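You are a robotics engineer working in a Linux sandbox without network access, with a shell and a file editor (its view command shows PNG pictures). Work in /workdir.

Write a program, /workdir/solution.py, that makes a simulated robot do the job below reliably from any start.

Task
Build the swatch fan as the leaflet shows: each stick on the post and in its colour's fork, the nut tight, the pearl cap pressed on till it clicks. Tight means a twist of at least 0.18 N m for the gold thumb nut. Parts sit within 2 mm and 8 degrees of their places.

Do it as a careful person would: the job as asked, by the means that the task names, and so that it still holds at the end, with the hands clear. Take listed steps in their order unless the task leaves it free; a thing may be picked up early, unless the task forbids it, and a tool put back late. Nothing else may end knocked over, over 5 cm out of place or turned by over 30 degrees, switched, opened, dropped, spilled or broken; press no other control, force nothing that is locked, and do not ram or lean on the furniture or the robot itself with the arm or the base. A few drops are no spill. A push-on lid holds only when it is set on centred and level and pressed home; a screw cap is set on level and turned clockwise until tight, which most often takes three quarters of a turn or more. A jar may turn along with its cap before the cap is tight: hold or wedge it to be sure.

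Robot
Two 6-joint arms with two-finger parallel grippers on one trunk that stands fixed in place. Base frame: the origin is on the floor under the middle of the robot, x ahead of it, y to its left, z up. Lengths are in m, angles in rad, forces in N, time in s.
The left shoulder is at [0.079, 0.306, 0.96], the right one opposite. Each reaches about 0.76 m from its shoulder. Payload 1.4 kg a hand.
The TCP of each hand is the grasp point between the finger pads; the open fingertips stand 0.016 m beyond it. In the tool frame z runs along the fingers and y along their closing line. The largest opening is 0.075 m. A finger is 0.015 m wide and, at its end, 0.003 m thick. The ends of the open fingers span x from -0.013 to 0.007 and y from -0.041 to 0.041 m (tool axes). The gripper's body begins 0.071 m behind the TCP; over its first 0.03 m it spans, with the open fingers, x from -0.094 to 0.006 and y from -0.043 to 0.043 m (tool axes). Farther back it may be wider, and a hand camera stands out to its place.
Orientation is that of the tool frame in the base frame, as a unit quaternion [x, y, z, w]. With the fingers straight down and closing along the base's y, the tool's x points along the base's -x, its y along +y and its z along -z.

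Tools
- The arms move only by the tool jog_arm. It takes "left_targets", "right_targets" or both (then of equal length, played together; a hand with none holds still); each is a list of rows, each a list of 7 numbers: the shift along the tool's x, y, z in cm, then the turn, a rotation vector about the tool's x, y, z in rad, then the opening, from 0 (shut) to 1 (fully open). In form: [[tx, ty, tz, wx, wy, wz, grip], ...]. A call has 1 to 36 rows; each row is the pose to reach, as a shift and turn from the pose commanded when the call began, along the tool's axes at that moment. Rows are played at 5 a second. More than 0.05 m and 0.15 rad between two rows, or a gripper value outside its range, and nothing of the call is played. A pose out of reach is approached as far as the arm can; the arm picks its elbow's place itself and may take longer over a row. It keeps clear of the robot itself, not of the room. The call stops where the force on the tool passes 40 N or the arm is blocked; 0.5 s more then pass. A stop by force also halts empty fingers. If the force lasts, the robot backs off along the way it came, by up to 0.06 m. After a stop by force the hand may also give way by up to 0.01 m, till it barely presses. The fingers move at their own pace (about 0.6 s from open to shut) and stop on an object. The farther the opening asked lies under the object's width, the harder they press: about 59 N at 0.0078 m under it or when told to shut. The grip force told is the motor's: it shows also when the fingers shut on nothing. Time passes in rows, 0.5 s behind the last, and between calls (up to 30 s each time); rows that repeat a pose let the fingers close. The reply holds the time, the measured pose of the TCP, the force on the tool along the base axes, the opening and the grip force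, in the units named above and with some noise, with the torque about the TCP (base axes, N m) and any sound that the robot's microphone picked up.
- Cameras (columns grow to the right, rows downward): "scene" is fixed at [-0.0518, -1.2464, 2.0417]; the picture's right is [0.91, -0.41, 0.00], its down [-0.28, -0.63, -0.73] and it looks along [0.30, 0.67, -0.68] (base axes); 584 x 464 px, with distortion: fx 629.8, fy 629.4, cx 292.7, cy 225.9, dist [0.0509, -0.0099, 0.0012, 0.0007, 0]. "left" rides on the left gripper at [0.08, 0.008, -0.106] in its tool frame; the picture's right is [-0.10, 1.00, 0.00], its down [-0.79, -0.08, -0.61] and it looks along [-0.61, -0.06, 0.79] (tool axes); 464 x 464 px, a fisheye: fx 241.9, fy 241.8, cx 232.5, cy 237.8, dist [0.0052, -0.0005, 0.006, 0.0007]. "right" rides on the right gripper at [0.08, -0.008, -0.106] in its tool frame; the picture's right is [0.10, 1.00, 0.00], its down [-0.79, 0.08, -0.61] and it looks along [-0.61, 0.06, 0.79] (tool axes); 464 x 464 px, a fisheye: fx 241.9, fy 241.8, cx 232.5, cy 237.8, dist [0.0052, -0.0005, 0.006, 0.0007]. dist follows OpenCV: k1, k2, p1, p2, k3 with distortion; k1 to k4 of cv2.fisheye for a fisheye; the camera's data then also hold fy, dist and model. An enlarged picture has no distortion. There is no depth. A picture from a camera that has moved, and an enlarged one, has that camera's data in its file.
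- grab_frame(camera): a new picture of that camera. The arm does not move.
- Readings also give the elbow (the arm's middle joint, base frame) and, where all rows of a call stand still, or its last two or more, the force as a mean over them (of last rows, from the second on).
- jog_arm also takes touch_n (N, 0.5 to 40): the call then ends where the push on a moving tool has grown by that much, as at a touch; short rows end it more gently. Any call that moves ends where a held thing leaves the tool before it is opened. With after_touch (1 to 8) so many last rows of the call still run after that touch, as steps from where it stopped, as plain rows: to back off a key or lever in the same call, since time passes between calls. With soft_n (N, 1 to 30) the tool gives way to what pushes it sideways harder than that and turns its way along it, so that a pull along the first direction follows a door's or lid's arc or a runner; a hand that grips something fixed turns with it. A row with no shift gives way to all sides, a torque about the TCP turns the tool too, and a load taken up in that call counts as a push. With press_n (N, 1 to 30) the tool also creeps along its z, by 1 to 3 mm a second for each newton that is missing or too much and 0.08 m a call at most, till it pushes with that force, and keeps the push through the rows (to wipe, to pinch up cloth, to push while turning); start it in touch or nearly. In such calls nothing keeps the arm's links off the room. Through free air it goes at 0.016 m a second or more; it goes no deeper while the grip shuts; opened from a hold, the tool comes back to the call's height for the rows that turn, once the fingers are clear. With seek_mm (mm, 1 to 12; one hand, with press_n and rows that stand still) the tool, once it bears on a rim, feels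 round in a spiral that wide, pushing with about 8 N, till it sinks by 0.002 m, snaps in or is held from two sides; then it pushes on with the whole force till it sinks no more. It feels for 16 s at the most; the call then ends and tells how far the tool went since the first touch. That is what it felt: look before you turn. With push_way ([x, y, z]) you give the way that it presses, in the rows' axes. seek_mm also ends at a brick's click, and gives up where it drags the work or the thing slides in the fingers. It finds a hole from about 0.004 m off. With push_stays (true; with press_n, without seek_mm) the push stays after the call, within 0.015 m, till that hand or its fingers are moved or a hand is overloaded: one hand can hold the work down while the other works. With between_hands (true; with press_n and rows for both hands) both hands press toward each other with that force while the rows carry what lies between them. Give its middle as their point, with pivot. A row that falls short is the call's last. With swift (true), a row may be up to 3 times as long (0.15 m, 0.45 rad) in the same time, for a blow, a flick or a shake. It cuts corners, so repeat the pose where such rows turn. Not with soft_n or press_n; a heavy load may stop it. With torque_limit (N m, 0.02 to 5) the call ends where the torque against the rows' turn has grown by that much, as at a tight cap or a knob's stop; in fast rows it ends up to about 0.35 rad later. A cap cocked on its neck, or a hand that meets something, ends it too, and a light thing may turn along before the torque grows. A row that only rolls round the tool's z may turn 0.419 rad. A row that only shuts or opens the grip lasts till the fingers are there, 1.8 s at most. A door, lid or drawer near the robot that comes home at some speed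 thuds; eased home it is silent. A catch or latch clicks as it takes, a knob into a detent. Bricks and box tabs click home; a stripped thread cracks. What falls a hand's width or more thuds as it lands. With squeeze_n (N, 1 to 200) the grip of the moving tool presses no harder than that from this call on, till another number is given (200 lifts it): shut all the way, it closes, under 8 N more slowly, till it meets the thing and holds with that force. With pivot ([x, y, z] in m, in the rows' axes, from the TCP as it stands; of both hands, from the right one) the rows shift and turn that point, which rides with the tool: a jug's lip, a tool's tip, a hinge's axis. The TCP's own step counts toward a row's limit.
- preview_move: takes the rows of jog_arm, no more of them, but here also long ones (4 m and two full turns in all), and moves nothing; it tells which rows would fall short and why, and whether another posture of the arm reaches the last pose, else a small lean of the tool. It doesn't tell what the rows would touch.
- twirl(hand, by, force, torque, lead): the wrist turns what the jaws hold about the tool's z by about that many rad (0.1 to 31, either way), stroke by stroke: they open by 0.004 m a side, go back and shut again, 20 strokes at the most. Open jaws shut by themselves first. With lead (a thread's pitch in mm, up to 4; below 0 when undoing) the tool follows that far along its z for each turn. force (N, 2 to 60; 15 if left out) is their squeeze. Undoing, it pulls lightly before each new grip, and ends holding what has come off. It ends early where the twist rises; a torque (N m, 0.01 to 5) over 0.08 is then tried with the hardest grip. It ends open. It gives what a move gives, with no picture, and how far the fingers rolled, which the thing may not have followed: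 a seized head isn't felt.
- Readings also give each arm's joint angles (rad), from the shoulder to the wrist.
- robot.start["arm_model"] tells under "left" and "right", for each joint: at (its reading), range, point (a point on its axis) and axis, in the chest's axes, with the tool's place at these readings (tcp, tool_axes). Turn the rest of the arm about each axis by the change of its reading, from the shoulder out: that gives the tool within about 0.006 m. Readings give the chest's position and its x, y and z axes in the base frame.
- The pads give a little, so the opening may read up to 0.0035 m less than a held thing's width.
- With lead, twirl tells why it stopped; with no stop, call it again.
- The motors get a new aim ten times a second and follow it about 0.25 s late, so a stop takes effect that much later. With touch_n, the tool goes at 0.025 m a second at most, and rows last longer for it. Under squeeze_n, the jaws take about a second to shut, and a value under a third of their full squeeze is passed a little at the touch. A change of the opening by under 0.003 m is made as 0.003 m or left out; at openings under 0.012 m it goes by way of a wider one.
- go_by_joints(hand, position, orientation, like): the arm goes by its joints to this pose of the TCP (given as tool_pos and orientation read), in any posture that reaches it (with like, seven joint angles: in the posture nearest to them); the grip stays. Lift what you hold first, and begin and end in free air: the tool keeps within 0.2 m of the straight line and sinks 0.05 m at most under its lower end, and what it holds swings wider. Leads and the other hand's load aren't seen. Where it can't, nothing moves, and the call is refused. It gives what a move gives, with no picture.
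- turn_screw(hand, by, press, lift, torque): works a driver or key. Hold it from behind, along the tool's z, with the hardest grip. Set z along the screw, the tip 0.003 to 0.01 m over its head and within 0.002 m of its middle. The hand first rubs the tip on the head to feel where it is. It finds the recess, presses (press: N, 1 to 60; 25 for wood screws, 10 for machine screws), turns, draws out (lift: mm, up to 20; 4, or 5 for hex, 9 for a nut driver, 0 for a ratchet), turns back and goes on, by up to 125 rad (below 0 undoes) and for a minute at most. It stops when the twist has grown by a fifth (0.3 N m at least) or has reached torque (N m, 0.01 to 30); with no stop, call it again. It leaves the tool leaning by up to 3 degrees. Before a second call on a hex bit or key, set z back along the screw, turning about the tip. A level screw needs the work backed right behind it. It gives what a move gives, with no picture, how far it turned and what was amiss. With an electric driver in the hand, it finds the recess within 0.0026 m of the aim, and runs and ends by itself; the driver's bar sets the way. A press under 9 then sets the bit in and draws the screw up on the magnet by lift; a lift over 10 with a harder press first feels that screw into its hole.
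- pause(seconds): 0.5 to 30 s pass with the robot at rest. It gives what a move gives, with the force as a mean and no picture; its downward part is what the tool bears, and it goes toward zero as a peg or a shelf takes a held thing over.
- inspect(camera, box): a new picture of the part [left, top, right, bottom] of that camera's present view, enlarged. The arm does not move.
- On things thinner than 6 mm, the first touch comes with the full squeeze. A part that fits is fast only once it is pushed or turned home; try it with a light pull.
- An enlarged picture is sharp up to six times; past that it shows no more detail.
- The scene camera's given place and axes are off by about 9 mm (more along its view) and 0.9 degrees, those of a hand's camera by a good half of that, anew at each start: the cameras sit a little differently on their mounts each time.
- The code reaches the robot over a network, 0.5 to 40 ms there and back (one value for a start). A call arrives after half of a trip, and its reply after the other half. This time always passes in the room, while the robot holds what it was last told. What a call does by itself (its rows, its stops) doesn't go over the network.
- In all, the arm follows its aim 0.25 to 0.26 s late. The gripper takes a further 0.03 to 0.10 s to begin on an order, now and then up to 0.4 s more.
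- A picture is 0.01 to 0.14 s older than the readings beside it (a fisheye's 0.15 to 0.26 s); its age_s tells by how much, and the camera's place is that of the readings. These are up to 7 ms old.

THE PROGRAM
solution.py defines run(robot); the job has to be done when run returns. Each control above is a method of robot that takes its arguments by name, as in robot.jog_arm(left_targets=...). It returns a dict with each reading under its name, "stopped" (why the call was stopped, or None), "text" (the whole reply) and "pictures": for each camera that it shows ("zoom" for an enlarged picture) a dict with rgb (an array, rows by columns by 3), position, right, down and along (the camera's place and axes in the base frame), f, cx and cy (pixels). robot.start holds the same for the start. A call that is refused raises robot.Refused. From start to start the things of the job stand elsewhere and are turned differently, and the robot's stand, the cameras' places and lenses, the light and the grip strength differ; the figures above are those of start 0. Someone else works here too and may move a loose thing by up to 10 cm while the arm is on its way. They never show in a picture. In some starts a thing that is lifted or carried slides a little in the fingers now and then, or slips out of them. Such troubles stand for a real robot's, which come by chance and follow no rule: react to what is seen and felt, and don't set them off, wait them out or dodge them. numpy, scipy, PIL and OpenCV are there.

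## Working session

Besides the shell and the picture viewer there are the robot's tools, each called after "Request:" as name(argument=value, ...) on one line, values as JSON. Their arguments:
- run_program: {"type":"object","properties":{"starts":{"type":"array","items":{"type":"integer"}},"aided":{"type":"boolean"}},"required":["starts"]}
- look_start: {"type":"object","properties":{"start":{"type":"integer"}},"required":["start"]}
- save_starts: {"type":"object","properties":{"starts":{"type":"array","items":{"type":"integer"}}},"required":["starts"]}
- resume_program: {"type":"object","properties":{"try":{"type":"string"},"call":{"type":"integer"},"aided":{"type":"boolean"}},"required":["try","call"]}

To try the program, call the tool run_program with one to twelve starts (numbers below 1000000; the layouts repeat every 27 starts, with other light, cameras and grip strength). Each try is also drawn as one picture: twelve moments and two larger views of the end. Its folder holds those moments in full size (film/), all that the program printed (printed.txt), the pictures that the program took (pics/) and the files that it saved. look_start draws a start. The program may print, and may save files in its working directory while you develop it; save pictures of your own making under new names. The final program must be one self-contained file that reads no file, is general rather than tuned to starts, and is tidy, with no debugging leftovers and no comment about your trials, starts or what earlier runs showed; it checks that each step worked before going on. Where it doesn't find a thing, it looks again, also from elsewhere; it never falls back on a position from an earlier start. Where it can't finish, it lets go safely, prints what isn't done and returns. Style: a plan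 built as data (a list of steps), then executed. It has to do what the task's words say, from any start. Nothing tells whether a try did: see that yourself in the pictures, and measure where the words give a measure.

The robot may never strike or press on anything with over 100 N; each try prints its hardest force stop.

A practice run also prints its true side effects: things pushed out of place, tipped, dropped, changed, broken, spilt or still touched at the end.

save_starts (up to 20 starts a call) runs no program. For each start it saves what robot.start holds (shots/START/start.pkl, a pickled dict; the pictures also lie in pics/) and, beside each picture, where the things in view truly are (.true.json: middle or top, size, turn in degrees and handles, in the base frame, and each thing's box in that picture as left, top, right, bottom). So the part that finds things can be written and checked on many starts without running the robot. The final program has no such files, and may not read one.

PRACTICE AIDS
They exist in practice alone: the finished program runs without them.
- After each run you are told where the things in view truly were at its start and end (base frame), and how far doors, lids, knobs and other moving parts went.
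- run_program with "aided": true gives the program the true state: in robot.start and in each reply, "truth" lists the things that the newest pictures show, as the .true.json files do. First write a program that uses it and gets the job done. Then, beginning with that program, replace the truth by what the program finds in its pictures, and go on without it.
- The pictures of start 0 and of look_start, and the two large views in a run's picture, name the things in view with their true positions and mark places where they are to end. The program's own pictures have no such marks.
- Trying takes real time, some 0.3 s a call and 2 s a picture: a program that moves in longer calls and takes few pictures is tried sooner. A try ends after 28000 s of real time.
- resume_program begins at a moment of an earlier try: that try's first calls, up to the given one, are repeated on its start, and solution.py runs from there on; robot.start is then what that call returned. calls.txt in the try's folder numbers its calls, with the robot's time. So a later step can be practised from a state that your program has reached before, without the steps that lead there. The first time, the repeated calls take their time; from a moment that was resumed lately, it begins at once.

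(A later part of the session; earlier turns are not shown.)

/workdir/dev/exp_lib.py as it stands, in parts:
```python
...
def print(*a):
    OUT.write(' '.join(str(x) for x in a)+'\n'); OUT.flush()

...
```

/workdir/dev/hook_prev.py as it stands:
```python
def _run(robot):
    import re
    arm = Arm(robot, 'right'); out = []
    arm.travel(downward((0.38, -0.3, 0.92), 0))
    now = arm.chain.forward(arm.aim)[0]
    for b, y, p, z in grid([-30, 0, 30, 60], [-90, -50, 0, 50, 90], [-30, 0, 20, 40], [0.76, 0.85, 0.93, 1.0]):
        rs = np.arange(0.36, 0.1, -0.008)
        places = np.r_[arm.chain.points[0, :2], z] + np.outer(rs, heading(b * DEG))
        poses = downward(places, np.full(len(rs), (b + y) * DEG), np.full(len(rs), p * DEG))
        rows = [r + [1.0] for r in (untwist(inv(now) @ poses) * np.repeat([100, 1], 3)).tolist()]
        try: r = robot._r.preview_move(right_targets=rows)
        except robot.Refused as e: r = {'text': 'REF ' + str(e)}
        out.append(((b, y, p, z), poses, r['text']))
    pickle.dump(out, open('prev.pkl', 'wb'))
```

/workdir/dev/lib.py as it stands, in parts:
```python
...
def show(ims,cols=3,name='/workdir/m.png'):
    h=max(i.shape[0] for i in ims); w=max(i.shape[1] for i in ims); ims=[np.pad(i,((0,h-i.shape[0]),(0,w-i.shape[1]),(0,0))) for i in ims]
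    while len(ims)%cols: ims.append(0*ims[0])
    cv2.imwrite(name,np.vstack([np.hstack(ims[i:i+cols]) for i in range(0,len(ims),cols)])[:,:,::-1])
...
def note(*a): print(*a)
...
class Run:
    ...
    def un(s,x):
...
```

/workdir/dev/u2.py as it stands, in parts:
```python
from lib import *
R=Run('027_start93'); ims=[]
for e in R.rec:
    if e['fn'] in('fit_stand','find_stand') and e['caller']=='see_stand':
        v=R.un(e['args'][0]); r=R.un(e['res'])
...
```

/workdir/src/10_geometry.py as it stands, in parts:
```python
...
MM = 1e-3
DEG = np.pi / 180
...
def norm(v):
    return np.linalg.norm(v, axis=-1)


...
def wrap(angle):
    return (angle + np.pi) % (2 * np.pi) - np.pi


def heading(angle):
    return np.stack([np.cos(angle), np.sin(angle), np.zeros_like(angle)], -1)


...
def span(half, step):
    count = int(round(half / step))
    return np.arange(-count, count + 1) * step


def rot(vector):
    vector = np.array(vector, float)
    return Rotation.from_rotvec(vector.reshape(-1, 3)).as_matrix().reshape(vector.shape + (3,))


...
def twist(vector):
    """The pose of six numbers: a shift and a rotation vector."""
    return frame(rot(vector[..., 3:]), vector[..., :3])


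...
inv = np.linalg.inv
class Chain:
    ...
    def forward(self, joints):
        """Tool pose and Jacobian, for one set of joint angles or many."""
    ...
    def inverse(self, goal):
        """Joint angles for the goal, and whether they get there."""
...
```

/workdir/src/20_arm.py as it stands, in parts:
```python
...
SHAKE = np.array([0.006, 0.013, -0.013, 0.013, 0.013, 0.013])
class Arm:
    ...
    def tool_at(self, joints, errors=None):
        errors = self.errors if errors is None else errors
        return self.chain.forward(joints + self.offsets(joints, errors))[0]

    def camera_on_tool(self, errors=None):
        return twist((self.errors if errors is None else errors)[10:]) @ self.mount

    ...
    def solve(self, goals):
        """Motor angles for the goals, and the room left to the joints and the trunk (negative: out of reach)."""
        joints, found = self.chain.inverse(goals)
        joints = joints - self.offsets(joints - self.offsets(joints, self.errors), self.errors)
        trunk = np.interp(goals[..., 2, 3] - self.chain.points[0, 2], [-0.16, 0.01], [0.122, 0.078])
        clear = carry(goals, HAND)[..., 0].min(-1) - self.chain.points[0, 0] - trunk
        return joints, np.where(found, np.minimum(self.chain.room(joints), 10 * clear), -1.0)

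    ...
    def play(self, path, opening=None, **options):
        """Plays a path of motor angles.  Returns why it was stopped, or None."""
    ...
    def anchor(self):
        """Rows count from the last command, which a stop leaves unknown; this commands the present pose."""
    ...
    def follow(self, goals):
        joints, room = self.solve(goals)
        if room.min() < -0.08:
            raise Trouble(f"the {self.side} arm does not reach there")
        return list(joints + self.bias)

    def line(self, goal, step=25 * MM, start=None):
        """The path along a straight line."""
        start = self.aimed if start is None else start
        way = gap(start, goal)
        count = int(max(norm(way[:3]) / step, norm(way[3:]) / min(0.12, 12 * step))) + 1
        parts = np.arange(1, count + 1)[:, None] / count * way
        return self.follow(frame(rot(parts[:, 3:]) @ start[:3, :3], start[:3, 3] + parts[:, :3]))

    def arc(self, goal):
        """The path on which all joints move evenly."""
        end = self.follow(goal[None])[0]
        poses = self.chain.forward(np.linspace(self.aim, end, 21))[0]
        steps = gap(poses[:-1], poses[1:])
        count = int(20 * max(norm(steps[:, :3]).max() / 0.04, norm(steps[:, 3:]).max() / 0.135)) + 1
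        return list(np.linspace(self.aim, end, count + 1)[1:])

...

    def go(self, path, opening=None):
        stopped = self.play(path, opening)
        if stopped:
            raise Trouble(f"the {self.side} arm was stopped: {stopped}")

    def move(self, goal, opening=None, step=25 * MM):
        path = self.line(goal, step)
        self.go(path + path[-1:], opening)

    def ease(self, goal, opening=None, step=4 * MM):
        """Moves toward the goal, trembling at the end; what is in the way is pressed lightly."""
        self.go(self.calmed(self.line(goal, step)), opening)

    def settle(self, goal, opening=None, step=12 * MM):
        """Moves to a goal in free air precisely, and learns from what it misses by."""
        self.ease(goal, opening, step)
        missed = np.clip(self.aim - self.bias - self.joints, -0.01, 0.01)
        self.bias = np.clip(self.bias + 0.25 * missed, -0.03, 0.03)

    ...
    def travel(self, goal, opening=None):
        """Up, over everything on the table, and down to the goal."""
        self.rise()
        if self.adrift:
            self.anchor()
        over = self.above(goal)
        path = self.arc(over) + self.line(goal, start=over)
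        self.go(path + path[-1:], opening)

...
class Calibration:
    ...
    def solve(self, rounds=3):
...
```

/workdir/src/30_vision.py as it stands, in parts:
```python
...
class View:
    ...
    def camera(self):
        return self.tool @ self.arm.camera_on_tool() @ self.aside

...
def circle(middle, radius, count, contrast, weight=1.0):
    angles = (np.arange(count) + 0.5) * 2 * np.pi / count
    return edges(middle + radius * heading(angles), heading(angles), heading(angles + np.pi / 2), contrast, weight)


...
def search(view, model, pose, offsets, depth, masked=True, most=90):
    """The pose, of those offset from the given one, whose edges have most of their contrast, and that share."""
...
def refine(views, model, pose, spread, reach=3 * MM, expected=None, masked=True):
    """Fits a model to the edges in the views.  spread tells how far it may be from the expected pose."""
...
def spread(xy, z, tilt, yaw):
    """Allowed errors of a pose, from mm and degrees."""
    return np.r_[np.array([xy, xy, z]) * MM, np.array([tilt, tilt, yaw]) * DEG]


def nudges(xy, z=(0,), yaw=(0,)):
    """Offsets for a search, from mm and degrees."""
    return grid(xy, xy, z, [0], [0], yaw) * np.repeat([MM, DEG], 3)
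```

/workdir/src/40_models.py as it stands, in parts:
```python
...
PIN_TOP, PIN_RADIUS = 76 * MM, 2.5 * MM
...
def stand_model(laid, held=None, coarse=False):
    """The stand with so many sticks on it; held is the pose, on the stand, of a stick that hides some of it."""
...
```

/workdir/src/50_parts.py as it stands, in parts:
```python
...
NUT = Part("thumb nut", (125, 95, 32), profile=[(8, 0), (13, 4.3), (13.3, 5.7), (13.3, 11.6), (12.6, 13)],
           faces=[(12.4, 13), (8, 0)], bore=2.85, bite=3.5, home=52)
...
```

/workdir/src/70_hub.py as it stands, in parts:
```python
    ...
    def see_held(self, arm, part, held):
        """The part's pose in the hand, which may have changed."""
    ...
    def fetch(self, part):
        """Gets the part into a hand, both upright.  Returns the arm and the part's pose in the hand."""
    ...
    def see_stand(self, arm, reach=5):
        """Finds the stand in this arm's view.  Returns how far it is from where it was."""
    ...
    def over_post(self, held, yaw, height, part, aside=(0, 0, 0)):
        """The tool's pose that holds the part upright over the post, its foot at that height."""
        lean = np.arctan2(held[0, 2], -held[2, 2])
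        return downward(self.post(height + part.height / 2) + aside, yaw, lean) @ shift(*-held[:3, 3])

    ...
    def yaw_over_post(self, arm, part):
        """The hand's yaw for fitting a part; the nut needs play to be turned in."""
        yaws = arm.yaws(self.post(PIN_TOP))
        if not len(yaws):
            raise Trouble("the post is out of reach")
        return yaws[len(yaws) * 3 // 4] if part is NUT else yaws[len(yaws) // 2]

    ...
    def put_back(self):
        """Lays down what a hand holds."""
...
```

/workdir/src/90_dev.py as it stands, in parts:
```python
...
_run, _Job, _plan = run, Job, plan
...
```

```bash
cd /workdir/dev; cat > u4.py <<'E'
from lib import *
R=Run('027_start93'); U={(r[0],r[1]):r for r in pickle.load(open('u3.pkl','rb'))}
for e in R.rec:
    if e['fn'] in('find_stand',) and e['caller']=='see_stand':
        v=R.un(e['args'][0]); a=v.arm; i=e['args'][0]['view']; u=U[('93',i-1)]
        n,kw,r=R.log[i-1]; T=np.array(kw['right_targets'])[:,:6]/np.repeat([100,1],3)
        end=a.chain.forward(u[7])[0]; J=a.chain.inverse(end@inv(twist(T[-1]))@twist(np.vstack([np.zeros(6),T])))[0]
        best=None
        for t in np.arange(0,len(J)-1,0.25):
            j=np.array([np.interp(t,np.arange(len(J)),J[:,k]) for k in range(6)])
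            P=v.camera@inv(a.tool_at(j)@a.camera_on_tool())@e['stand']
            sc=search(v,stand_model(10,coarse=True),P,nudges(span(12,3),span(12,6),span(4,2)),3*MM)
            if best is None or sc[1]>best[1]: best=sc+(t,)
        P=best[0]
        for _ in range(3): f=refine([v],stand_model(10),P,spread(20,20,10,10),4*MM); P=f.pose
        cam=e['stand']@inv(P)@v.camera; j=a.solve((cam@inv(a.camera_on_tool()))[None])[0][0]
        print(v.tag,round(f.support,2),'row',best[2],'of',len(T),'joints then',j,'read',v.joints); print(J)
E
export OMP_NUM_THREADS=1 OPENBLAS_NUM_THREADS=1; python u4.py; cat /tmp/r1.txt
```

```text
93:132 0.14 row 4.0 of 6 joints then [0.812 0.565 1.456 0.596 1.468 0.053] read [0.884 0.56  1.439 0.609 1.548 0.051]
[[0.869 1.144 0.55  1.353 1.533 0.042]
 [0.874 0.995 0.779 1.164 1.535 0.044]
 [0.878 0.847 1.007 0.974 1.536 0.046]
 [0.882 0.698 1.236 0.785 1.538 0.048]
 [0.886 0.55  1.465 0.595 1.539 0.05 ]
 [0.886 0.55  1.465 0.595 1.539 0.05 ]
 [0.886 0.55  1.465 0.595 1.539 0.05 ]]
93:136 0.8 row 5.0 of 6 joints then [0.878 1.128 0.68  1.287 1.55  0.047] read [0.87  1.124 0.632 1.297 1.538 0.039]
[[0.903 0.561 1.443 0.622 1.656 0.305]
 [0.894 0.707 1.219 0.806 1.626 0.238]
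 [0.886 0.854 0.995 0.99  1.595 0.171]
 [0.878 1.    0.77  1.174 1.564 0.104]
 [0.869 1.146 0.546 1.358 1.533 0.037]
 [0.869 1.139 0.585 1.326 1.533 0.037]
 [0.869 1.139 0.585 1.326 1.533 0.037]]
93:140 0.84 row 5.0 of 6 joints then [0.872 1.114 0.687 1.29  1.546 0.045] read [0.869 1.108 0.637 1.296 1.536 0.038]
[[0.897 0.559 1.445 0.622 1.656 0.305]
 [0.889 0.705 1.221 0.806 1.626 0.238]
 [0.882 0.851 0.998 0.989 1.595 0.171]
 [0.874 0.998 0.775 1.172 1.564 0.104]
 [0.867 1.144 0.551 1.355 1.533 0.037]
 [0.867 1.136 0.591 1.323 1.533 0.037]
 [0.867 1.136 0.591 1.323 1.533 0.037]]
93:142 0.29 row 0.0 of 4 joints then [0.918 0.709 1.325 0.784 1.621 0.129] read [0.884 0.49  1.625 0.507 1.543 0.048]
[[0.88  0.882 0.977 1.014 1.535 0.05 ]
 [0.884 0.681 1.304 0.757 1.537 0.051]
 [0.888 0.48  1.631 0.5   1.54  0.051]
 [0.888 0.48  1.631 0.5   1.54  0.051]
 [0.888 0.48  1.631 0.5   1.54  0.051]]
93:145 0.84 row 5.0 of 6 joints then [0.879 1.133 0.663 1.306 1.552 0.051] read [0.871 1.118 0.608 1.311 1.54  0.042]
[[0.903 0.563 1.44  0.623 1.656 0.305]
 [0.895 0.709 1.217 0.806 1.626 0.238]
 [0.886 0.855 0.993 0.99  1.595 0.171]
 [0.878 1.001 0.769 1.174 1.564 0.104]
 [0.87  1.147 0.545 1.358 1.533 0.037]
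 [0.87  1.139 0.585 1.326 1.533 0.037]
 [0.87  1.139 0.585 1.326 1.533 0.037]]
93:149 0.83 row 5.0 of 6 joints then [0.877 1.126 0.666 1.311 1.541 0.048] read [0.872 1.114 0.616 1.31  1.533 0.039]
[[0.879 0.456 1.51  0.644 1.539 0.051]
 [0.876 0.629 1.268 0.823 1.538 0.047]
 [0.874 0.802 1.027 1.002 1.536 0.044]
 [0.871 0.975 0.785 1.18  1.535 0.04 ]
 [0.868 1.148 0.543 1.359 1.533 0.037]
 [0.868 1.14  0.581 1.328 1.533 0.037]
 [0.868 1.14  0.581 1.328 1.533 0.037]]
Stopped because the stand is not where it was. Not done: put on the hub cover; put on the thumb nut; tighten the thumb nut; press on the pearl cap.
027_start93 257 417 418
Stopped because the thumb nut does not go onto the pin. Not done: put on the thumb nut; tighten the thumb nut; press on the pearl cap.
027_start54 591 867 868
```

```bash
cd /workdir/dev; cat /tmp/r1.txt | cut -c1-100; export OMP_NUM_THREADS=1 OPENBLAS_NUM_THREADS=1; python u1.py 027; cd ..; for d in runs/027_*; do echo $d $(grep -c ' feel ' $d/out.txt) $(awk '/ feel /{c++} /DONE put on|DONE press/{printf "%d ",c; c=0}' $d/out.txt); done;  for d in runs/025_* runs/024_*; do echo $d $(awk '/ feel /{c++} /DONE put on|DONE press/{printf "%d ",c; c=0}' $d/out.txt); done
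```

```text
Stopped because the stand is not where it was. Not done: put on the hub cover; put on the thumb nut;
027_start93 257 417 418
Stopped because the thumb nut does not go onto the pin. Not done: put on the thumb nut; tighten the 
027_start54 591 867 868
027_start63 524 821 822
027 54 hub cover   2 seen [0.1 0.1 0.2] held [-0.1  0.1  0.2] free [0.3 0.9 0.1] tilt [-0.  -0.2] [-0.1 -0.5]
027 54 thumb nut  40 seen [-0.8  0.2  0.6] held [-0.8  0.2  0.6] free [0.1 0.4 0.6] tilt [-0.2 -0.1] [-0.5 -0.1]
027 63 hub cover   2 seen [ 0.4 -0.1  0.1] held [ 0.  -0.   1.4] free [0.3 0.2 0.1] tilt [ 0.  -0.1] [ 0.1 -0.2]
027 63 thumb nut  22 seen [-0.5  0.4  0.7] held [-0.7  0.4  0.9] free [-0.3  0.3  0.7] tilt [-0.  0.] [-0.1  0.1]
027 63 pearl cap   2 seen [-0.7 -0.   0.7] held [-0.8 -0.1  0.9] free [-0.9  0.4  0.7] tilt [ 0.1 -0.1] [ 0.1 -0.3]
027 93 hub cover   2 seen [ 0.3  0.2 -0.2] held [-0.4  0.   0.9] free [ 0.3  1.2 -0.3] tilt [ 0.  -0.3] [ 0.  -0.7]
runs/027_start54 151 1
runs/027_start58 23 6 6 11
runs/027_start63 79 1 76 2
runs/027_start72 16 1 11 4
runs/027_start73 3 1 1 1
runs/027_start78 27 25 1 1
runs/027_start79 4 1 1 2
runs/027_start80 3 1 1 1
runs/027_start82 3 1 1 1
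runs/027_start83 73 1 71 1
runs/027_start92 3 1 1 1
runs/027_start93 1
runs/025_start54
runs/025_start56 1 1 1
runs/025_start58
runs/025_start60 1 5 3
runs/025_start61 1 1 1
runs/025_start63
runs/025_start69 2 1 3
runs/025_start71 1 1 1
runs/025_start72
runs/025_start73
runs/025_start76 6 6 11
runs/025_start77 3 8 1
runs/024_start28 1 1 1
runs/024_start30
runs/024_start32 1 1 1
runs/024_start35
runs/024_start37
runs/024_start38 3 16 3
runs/024_start39
runs/024_start40
runs/024_start41 1 9
runs/024_start43
runs/024_start47 8 12 9
runs/024_start48 1 1 1
```

```bash
cd /workdir/dev; cat > u5.py <<'E'
from lib import *
import re
ev=[]
for d in sorted(glob.glob('/workdir/runs/02[3457]_*')):
    if not os.path.exists(d+'/log.pkl'): continue
    L=None; part='cover'; grp=0
    for l in open(d+'/out.txt'):
        if 'DONE put on the hub' in l: part='nut'
        if 'DONE put on the thumb' in l: part='cap'
        if 'TROUBLE' in l: grp+=1
        m=re.match(r'\[(\d+)/\d+\]\s+feel (\d+) (\d+) \[(.*?)\] \[(.*?)\] \[(.*?)\]',l)
        if m:
            if L is None: L=pickle.load(open(d+'/log.pkl','rb'))
            n,kw,r=L[int(m[1])]; s='left' if 'left_targets' in kw else 'right'
            Rm=Rotation.from_quat(r[s+'_orientation']).as_matrix(); yaw=np.arctan2(Rm[1,0],Rm[0,0])+np.pi
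            Z=rot([0,0,-yaw]); w,f=(np.array(m[k].split(),float) for k in(4,5)); F=np.array(m[6].split(','),float)
            ev.append((d[14:17]+d[23:],part,grp,int(m[2]),int(m[3]),Z@w,Z@f,F,f[2]<73.5,r[s+'_joint angles'][3],wrap(yaw-np.arctan2(r[s+'_tool_pos'][1]-(.306 if s=='left' else -.306),r[s+'_tool_pos'][0]-.08))))
pickle.dump(ev,open('u5.pkl','wb'))
im=np.full((500,1500,3),255,np.uint8)
for k,p in enumerate(('cover','nut','cap')):
    c=np.array([250+500*k,250])
    for r in(1,2,3): cv2.circle(im,tuple(c.tolist()),70*r,(200,200,200))
    cv2.line(im,(int(c[0]),0),(int(c[0]),500),(200,200,200)); cv2.line(im,(500*k,250),(500*k+500,250),(200,200,200))
    for ok in(False,True):
      for e in ev:
        if e[1]==p and e[8]==ok: cv2.circle(im,tuple((c+70*e[6][:2]*[1,-1]).astype(int).tolist()),4 if ok else 2,(0,160,0) if ok else (255,0,0) if e[4]==0 else (0,0,255),-1)
    g=np.array([e[6] for e in ev if e[1]==p and e[8]]); print(p,len(g),g.mean(0),g.std(0))
    g=np.array([e[6] for e in ev if e[1]==p and not e[8] and e[4]==0]); print('  failed landings',len(g),g.mean(0),g.std(0), 'first landing ok',np.mean([e[8] for e in ev if e[1]==p and e[3]==0 and e[4]==0 and e[2]==0]))
    print('  success rate landing',np.mean([e[8] for e in ev if e[1]==p and e[4]==0]),'rub',np.mean([e[8] for e in ev if e[1]==p and e[4]>0]))
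show([im],1)
for e in ev:
    if e[8] and e[1]=='nut': print(e[:5],e[6],e[9],round(e[10]/DEG))
E
python u5.py
```

```text
cover 27 [-0.164 -0.099 68.42 ] [0.598 0.615 1.605]
  failed landings 13 [ 0.912  0.289 76.055] [0.967 0.768 0.337] first landing ok 0.875
  success rate landing 0.6176470588235294 rub 0.15
nut 23 [-0.157  0.316 68.639] [0.81  0.693 1.814]
  failed landings 74 [ 0.505 -0.736 76.244] [0.624 0.737 0.341] first landing ok 0.5333333333333333
  success rate landing 0.20430107526881722 rub 0.013793103448275862
cap 22 [ 0.035  0.215 70.26 ] [0.635 0.46  1.225]
  failed landings 12 [ 0.646  0.614 75.927] [1.151 1.293 0.325] first landing ok 0.7272727272727273
  success rate landing 0.5555555555555556 rub 0.20588235294117646
('02428', 'nut', 0, 0, 0) [ 0.327 -0.649 69.3  ] 1.206 52
('02432', 'nut', 3, 0, 0) [-0.987  0.341 67.72 ] 0.756 -41
('02438', 'nut', 2, 4, 0) [-0.912 -0.291 67.3  ] 1.127 53
('02441', 'nut', 0, 1, 3) [-0.949  0.943 70.36 ] 1.114 53
('02447', 'nut', 2, 2, 1) [ 0.009 -0.675 70.18 ] 1.272 59
('02448', 'nut', 0, 0, 0) [ 0.56 -0.8  70.01] 1.421 51
('02556', 'nut', 0, 0, 0) [ 0.616  1.179 68.56 ] 1.052 51
('02560', 'nut', 1, 0, 4) [-1.255  1.179 70.77 ] 1.229 52
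('02561', 'nut', 2, 0, 0) [ 1.319  1.015 70.28 ] 0.817 -46
('02569', 'nut', 1, 0, 0) [ 0.053 -0.276 65.72 ] 0.792 -74
('02571', 'nut', 0, 0, 0) [-0.72  1.31 67.49] 1.096 54
('02576', 'nut', 0, 1, 0) [ 1.626 -0.143 68.9  ] 0.778 -79
('02577', 'nut', 0, 1, 2) [-1.516  0.375 68.43 ] 1.171 56
('02758', 'nut', 1, 1, 0) [ 0.899 -0.081 62.67 ] 0.707 -31
('02763', 'nut', 2, 4, 0) [-0.371  1.096 70.4  ] 1.009 52
('02772', 'nut', 0, 2, 0) [-0.089  0.524 68.48 ] 1.204 55
('02773', 'nut', 0, 0, 0) [-0.35   0.849 69.48 ] 0.768 -46
('02778', 'nut', 1, 0, 0) [-0.48  -0.081 69.08 ] 1.253 49
('02779', 'nut', 0, 0, 0) [ 0.434  1.273 67.73 ] 1.248 53
('02780', 'nut', 0, 0, 0) [-0.193  0.305 70.17 ] 0.955 56
('02782', 'nut', 1, 0, 0) [ 0.238 -0.727 69.51 ] 1.206 52
('02783', 'nut', 2, 2, 0) [-0.787  0.722 69.48 ] 0.99 51
('02792', 'nut', 0, 0, 0) [-1.078 -0.116 66.67 ] 1.131 54
```

View /workdir/m.png

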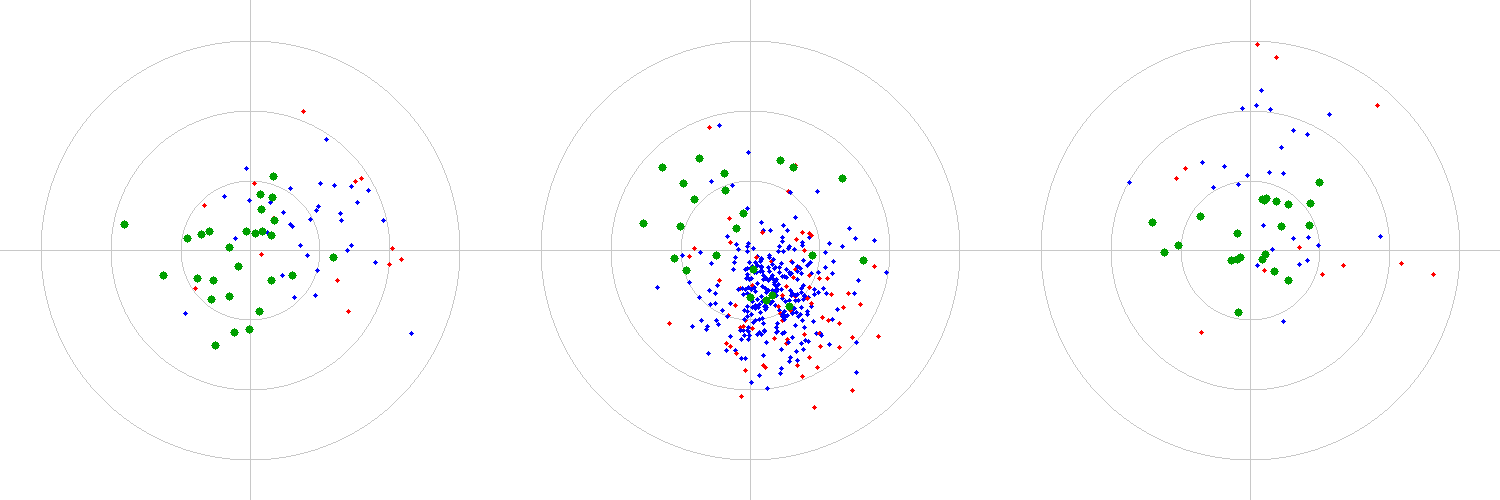

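```bash
cd /workdir; cat tools/ed.py tools/build.sh; cat dev/hook_prev.py | head -40; cat /tmp/r1.txt | cut -c1-80; awk '/DONE lay the white/{f=1} /DONE lay the black/{f=0} f' runs/027_start78/out.txt | grep -v '    see' | cut -c1-170 | head -70
```

```text
def sub(p,pairs):
    p='/workdir/src/'+p; s=open(p).read()
    for a,b in pairs:
        if isinstance(a,tuple): i=s.index(a[0]); j=s.index(a[1],i) if a[1] else len(s); s=s[:i]+b+s[j:]
        else:
            assert a in s,(p,a); s=s.replace(a,b)
    open(p,'w').write(s)
#!/bin/bash
cd /workdir
if [ "$1" = final ]; then cat src/[1-8]*.py | grep -v '^ *note(' > solution.py; else cat src/[1-9]*.py > solution.py; fi
python3 -m py_compile solution.py && wc -l solution.py
def _run(robot):
    import re
    arm = Arm(robot, 'right'); out = []
    arm.travel(downward((0.38, -0.3, 0.92), 0))
    now = arm.chain.forward(arm.aim)[0]
    for b, y, p, z in grid([-30, 0, 30, 60], [-90, -50, 0, 50, 90], [-30, 0, 20, 40], [0.76, 0.85, 0.93, 1.0]):
        rs = np.arange(0.36, 0.1, -0.008)
        places = np.r_[arm.chain.points[0, :2], z] + np.outer(rs, heading(b * DEG))
        poses = downward(places, np.full(len(rs), (b + y) * DEG), np.full(len(rs), p * DEG))
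        rows = [r + [1.0] for r in (untwist(inv(now) @ poses) * np.repeat([100, 1], 3)).tolist()]
        try: r = robot._r.preview_move(right_targets=rows)
        except robot.Refused as e: r = {'text': 'REF ' + str(e)}
        out.append(((b, y, p, z), poses, r['text']))
    pickle.dump(out, open('prev.pkl', 'wb'))
Stopped because the stand is not where it was. Not done: put on the hub cover; p
027_start93 257 417 418
Stopped because the thumb nut does not go onto the pin. Not done: put on the thu
027_start54 591 867 868
027_start63 524 821 822
027_start83 510 766 767
[349/118] DONE lay the white stick
[352/119] hover 9 left 20 1 [ 0.13  0.39  0.32  0.02  0.14 -0.22] z 0.7623
[354/120]   at grip 0.99 [-0.36  1.36 -1.98] z 0.7621
[356/121]   at grip 0.97 [ 0.32  0.72 -0.46] z 0.762
[363/123]   stage 40 ring [ 0.44 -0.12 -2.67] fork [ 0.43 -0.03 -3.22] F [1.3, -1.1, 0.0]
[365/124]   stage 8 ring [1.24 0.02 1.89] fork [1.24 0.04 1.68] F [-0.2, 0.3, 0.1]
[367/125]   stage 8 ring [2.67 1.64 3.1 ] fork [2.67 1.5  3.31] F [0.6, -0.4, 0.5]
[369/126]   stage 8 ring [0.24 1.78 0.08] fork [ 0.24  2.28 -0.25] F [1.7, -1.8, -0.4]
[372/127]   stage -1.5 ring [2.51 1.93 4.81] fork [2.51 2.35 5.42] F [-1.1, 1.5, 1.5]
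[374/128]   stage 8 ring [ 0.08  1.27 -3.19] fork [ 0.08  1.09 -3.34] F [0.0, -0.2, -0.3]
[376/129]   stage 8 ring [ 0.35 -0.51 -0.51] fork [ 0.35 -0.51 -1.1 ] F [-1.3, 0.8, 0.5]
[379/130]   stage -1.5 ring [1.69 1.51 4.94] fork [1.69 1.96 5.35] F [-3.6, 1.7, 1.7]
[381/131]   stage 8 ring [ 0.2   0.62 -0.95] fork [ 0.2   0.6  -1.26] F [-0.6, 1.0, 0.0]
[384/132]   stage -1.5 ring [1.19 1.48 4.8 ] fork [1.19 1.65 4.97] F [-0.5, 0.4, 1.2]
[386/133]   stage 8 ring [0.86 1.36 1.03] fork [0.86 1.41 0.72] F [0.5, -0.7, 0.6]
[388/134]   stage 8 ring [0.91 1.14 2.23] fork [0.91 1.07 2.12] F [2.4, -1.1, -0.3]
[390/135]   stage 8 ring [2.46 0.65 0.38] fork [2.46 0.37 0.4 ] F [1.3, -1.4, 0.5]
[393/136]   stage -1.5 ring [2.28 0.92 5.09] fork [2.28 1.38 5.23] F [-0.7, 0.9, 2.6]
[395/137]   stage 8 ring [ 1.29  0.43 -0.46] fork [ 1.29  0.4  -0.75] F [0.7, -0.3, 0.0]
[397/138]   stage 8 ring [ 0.88  0.07 -0.47] fork [ 0.88  0.05 -0.78] F [-0.7, 0.7, -0.2]
[399/139]   stage 8 ring [ 1.27  0.37 -0.03] fork [ 1.27  0.49 -0.03] F [0.0, 0.3, -0.3]
[402/140]   stage -1.5 ring [1.74 1.78 5.37] fork [1.74 2.27 5.63] F [-0.1, 1.2, 0.4]
[404/141]   stage 8 ring [1.84 0.44 0.49] fork [1.84 0.3  0.34] F [-0.7, 0.7, -0.2]
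[406/142]   stage 8 ring [-0.55 -1.18 -2.66] fork [-0.56 -1.56 -3.38] F [0.2, -0.6, -0.3]
[408/143]   stage 8 ring [1.41 0.83 1.49] fork [1.41 1.02 1.21] F [0.6, 0.5, -0.5]
[411/144]   stage -1.5 ring [2.01 1.93 5.35] fork [2.   2.44 6.04] F [-1.9, 1.5, 0.3]
[413/145]   stage 8 ring [ 1.04  0.72 -1.07] fork [ 1.04  0.77 -1.17] F [0.5, -0.9, 0.5]
[415/146]   stage 8 ring [-0.87  0.8  -3.17] fork [-0.87  1.01 -3.45] F [0.4, -0.3, -0.8]
[415/146] TROUBLE the black stick does not go down into its fork
[429/149] hover 9 left 20 1 [-1.03 -0.28  0.11  0.05  0.14 -0.21] z 0.7621
[431/150]   at grip 0.98 [ 1.37 -0.99  0.04] z 0.762
[438/152]   stage 40 ring [2.   0.11 0.13] fork [2.   0.07 0.29] F [0.3, 0.2, -0.1]
[440/153]   stage 40 ring [1.56 1.   2.58] fork [1.56 0.62 2.79] F [0.8, -0.8, 0.7]
[442/154]   stage 40 ring [1.2  1.33 0.11] fork [ 1.2   1.53 -0.22] F [-1.3, 0.9, -0.8]
[444/155]   stage 8 ring [0.96 1.1  0.55] fork [0.96 0.47 0.1 ] F [1.0, 0.3, -0.9]
[446/156]   stage 8 ring [0.35 1.93 1.28] fork [0.35 2.41 1.15] F [-0.4, 0.5, -0.3]
[448/157]   stage 8 ring [ 0.19  0.03 -1.12] fork [ 0.19  0.07 -1.63] F [-0.3, 0.2, -0.3]
[451/158]   stage -1.5 ring [1.96 1.31 4.38] fork [1.96 1.35 4.6 ] F [-0.2, 0.8, 1.5]
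[453/159]   stage 8 ring [ 1.33  0.73 -0.84] fork [ 1.33  0.61 -0.88] F [-0.1, -0.5, 0.2]
[455/160]   stage 8 ring [0.13 0.04 0.19] fork [ 0.13  0.11 -0.08] F [0.4, 0.0, 0.5]
[458/161]   stage -1.5 ring [2.12 1.06 4.69] fork [2.12 1.52 4.84] F [-0.3, 0.0, 2.2]
[460/162]   stage 8 ring [ 1.56  0.7  -0.75] fork [ 1.56  0.51 -1.02] F [-0.6, 0.3, -1.0]
[462/163]   stage 8 ring [ 0.71  1.09 -0.83] fork [ 0.71  1.26 -1.14] F [0.2, -1.5, 0.2]
[464/164]   stage 8 ring [0.86 1.44 0.53] fork [0.86 1.32 0.29] F [-1.5, 1.8, -0.4]
[467/165]   stage -1.5 ring [2.32 1.69 5.04] fork [2.32 1.92 5.37] F [0.5, 0.4, 1.2]
[469/166]   stage 8 ring [2.43 1.16 1.6 ] fork [2.43 1.06 1.74] F [-0.7, 0.5, -0.3]
[471/167]   stage 8 ring [ 0.14 -0.62 -1.03] fork [ 0.14 -0.64 -1.45] F [-0.2, 0.6, 0.3]
[474/168]   stage -1.5 ring [2.42 1.09 5.07] fork [2.42 1.11 5.43] F [-0.6, -0.2, 2.0]
[476/169]   stage 8 ring [-0.48  1.68  0.06] fork [-0.48  1.82 -0.29] F [-0.2, 0.2, -0.3]
[478/170]   stage 8 ring [2.14 1.53 2.03] fork [2.14 1.68 2.18] F [1.7, -1.5, -0.4]
[480/171]   stage 8 ring [ 0.86 -0.19 -0.43] fork [ 0.86 -0.08 -0.78] F [-0.3, -0.2, -0.4]
[483/172]   stage -1.5 ring [-0.87 -0.03  0.92] fork [-0.87  0.19  0.52] F [0.4, 0.4, 0.5]
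[488/173] laid 9 0.83 63 0.9 True 0.7435 0.5456 [0.74 0.63] az 55 30 t 843
```

```bash
cd /workdir; python - <<'E'
from tools.ed import sub
sub('20_arm.py',[('''    def go(self, path, opening=None):
        stopped = self.play(path, opening)
''','''    def go(self, path, opening=None):
        """Plays a path no faster than the elbow and its neighbours can follow."""
        paced = [joints for start, end in zip([self.aim] + path, path)
                 for joints in np.linspace(start, end, int(np.abs(end - start)[:5].max() / 0.11) + 2)[1:]]
        stopped = self.play(paced, opening)
'''),
('''        path = self.arc(over) + self.line(goal, start=over)
        self.go(path + path[-1:], opening)''','''        path = self.arc(over) + self.line(goal, start=over)
        self.go(path + 2 * path[-1:], opening)''')])
E
cat > dev/hook.py <<'E'
def _exp(self):
    part = NUT; rng = np.random.default_rng(int(abs(self.stand[0, 3]) * 1e6))
    arm, held = self.fetch(part)
    yaw = self.yaw_over_post(arm, part); Z = rot([0, 0, -yaw])
    arm.travel(self.over_post(held, yaw, PIN_TOP + 16 * MM, part)); held = self.see_held(arm, part, held); self.see_stand(arm, 8)
    def at(h, a): return self.over_post(held, yaw, PIN_TOP + h * MM, part, a)
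    def dith(path, amp): return [j + amp * SHAKE * (-1) ** k for k, j in enumerate(path)]
    def foot(): return self.foot(arm, part, held)
    aside = 4.5 * MM * heading(yaw + np.pi / 2)
    for rep in range(3):
        for amp in (0, 0.5, 0.8, 1.2):
            arm.settle(at(5, aside), step=6 * MM); self.see_stand(arm, 0); f0 = foot()
            if amp: p = arm.line(at(-5, aside), 1.2 * MM); arm.go(dith(p + 2 * p[-1:], amp) + p[-1:])
            else: arm.ease(at(-7, aside))
            f1 = foot(); self.see_stand(arm, 0); f2 = foot()
            note('LAND', amp, Z @ (f0 - aside) * 1e3, Z @ (f1 - aside) * 1e3, Z @ (f2 - aside) * 1e3, arm.force)
    for rep in range(3):
        for m in ('peck', 'sweep3', 'sweep5', 'seek'):
            if m == 'seek' and rep < 2: continue
            for again in range(3 if m == 'seek' else 1):
                b = 1.2 * MM * heading(rng.uniform(0, 7)); ok = False
                arm.settle(at(5, b), step=6 * MM); self.see_stand(arm, 4); held = self.see_held(arm, part, held); t0 = arm.reply['time']; tr = []
                if m == 'peck':
                    lead = np.zeros(3)
                    for c in range(16):
                        w = b + 0.45 * MM * np.sqrt(c) * heading(2.4 * c)
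                        arm.ease(at(3, w + lead)); arm.ease(at(-7, w + lead)); f = foot(); tr.append(Z @ (f - w) * 1e3)
                        if f[2] < PIN_TOP - 2 * MM: ok = True; break
                        lead = np.clip(lead + 0.4 * (w - f) * [1, 1, 0], -3 * MM, 3 * MM)
                elif m == 'seek':
                    arm.move(at(1, b))
                    s = arm.play([arm.aim] * 2, press_n=4, seek_mm=4); f = foot(); ok = f[2] < PIN_TOP - 2 * MM; tr.append(Z @ f * 1e3)
                    if not s: arm.anchor()
                else:
                    push = -int(m[-1]); p = arm.line(at(push, b), 1.2 * MM); arm.go(dith(p + 2 * p[-1:], 0.8) + p[-1:])
                    for c in range(17):
                        f = foot(); tr.append(Z @ (f - b) * 1e3)
                        if f[2] < PIN_TOP - 1.5 * MM:
                            arm.ease(at(-7, f * [1, 1, 0]))
                            if foot()[2] < PIN_TOP - 2.5 * MM: ok = True; break
                        t = c + np.arange(1, 11) / 10
                        ws = b + (1 + 0.28 * t)[:, None] * MM * heading(t * 2.5)
                        p = arm.follow(np.array([at(push, w) for w in ws])); arm.go(dith(p, 1.0))
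                dt = arm.reply['time'] - t0; before = self.stand.copy(); moved = self.see_stand(arm, 4)
                note('SEARCH', m, ok, len(tr), round(dt), 'bias', Z @ b * 1e3, 'end', Z @ foot() * 1e3, 'moved', moved * 1e3, 'tilt', np.arccos(-held[2, 2]) / DEG, 'TR', np.round(tr, 1).tolist())
                f = foot() * [1, 1, 0]; arm.move(at(5, f if norm(f) < 1.5 * MM else 0 * f), step=4 * MM)
    self.put_back()
def plan(job):
    return _plan(job)[:4] + [('stock', job.take_stock), ('exp', partial(_exp, job))]
_attempt = attempt
def attempt(job, step, arguments): return _attempt(job, step, arguments, 2)
E
tools/build.sh; cat dev/resume.txt; pkill -f rec.py
```

```text
2222 solution.py
/workdir/runs/014_start6/snap_0336_0.00.pkl
```

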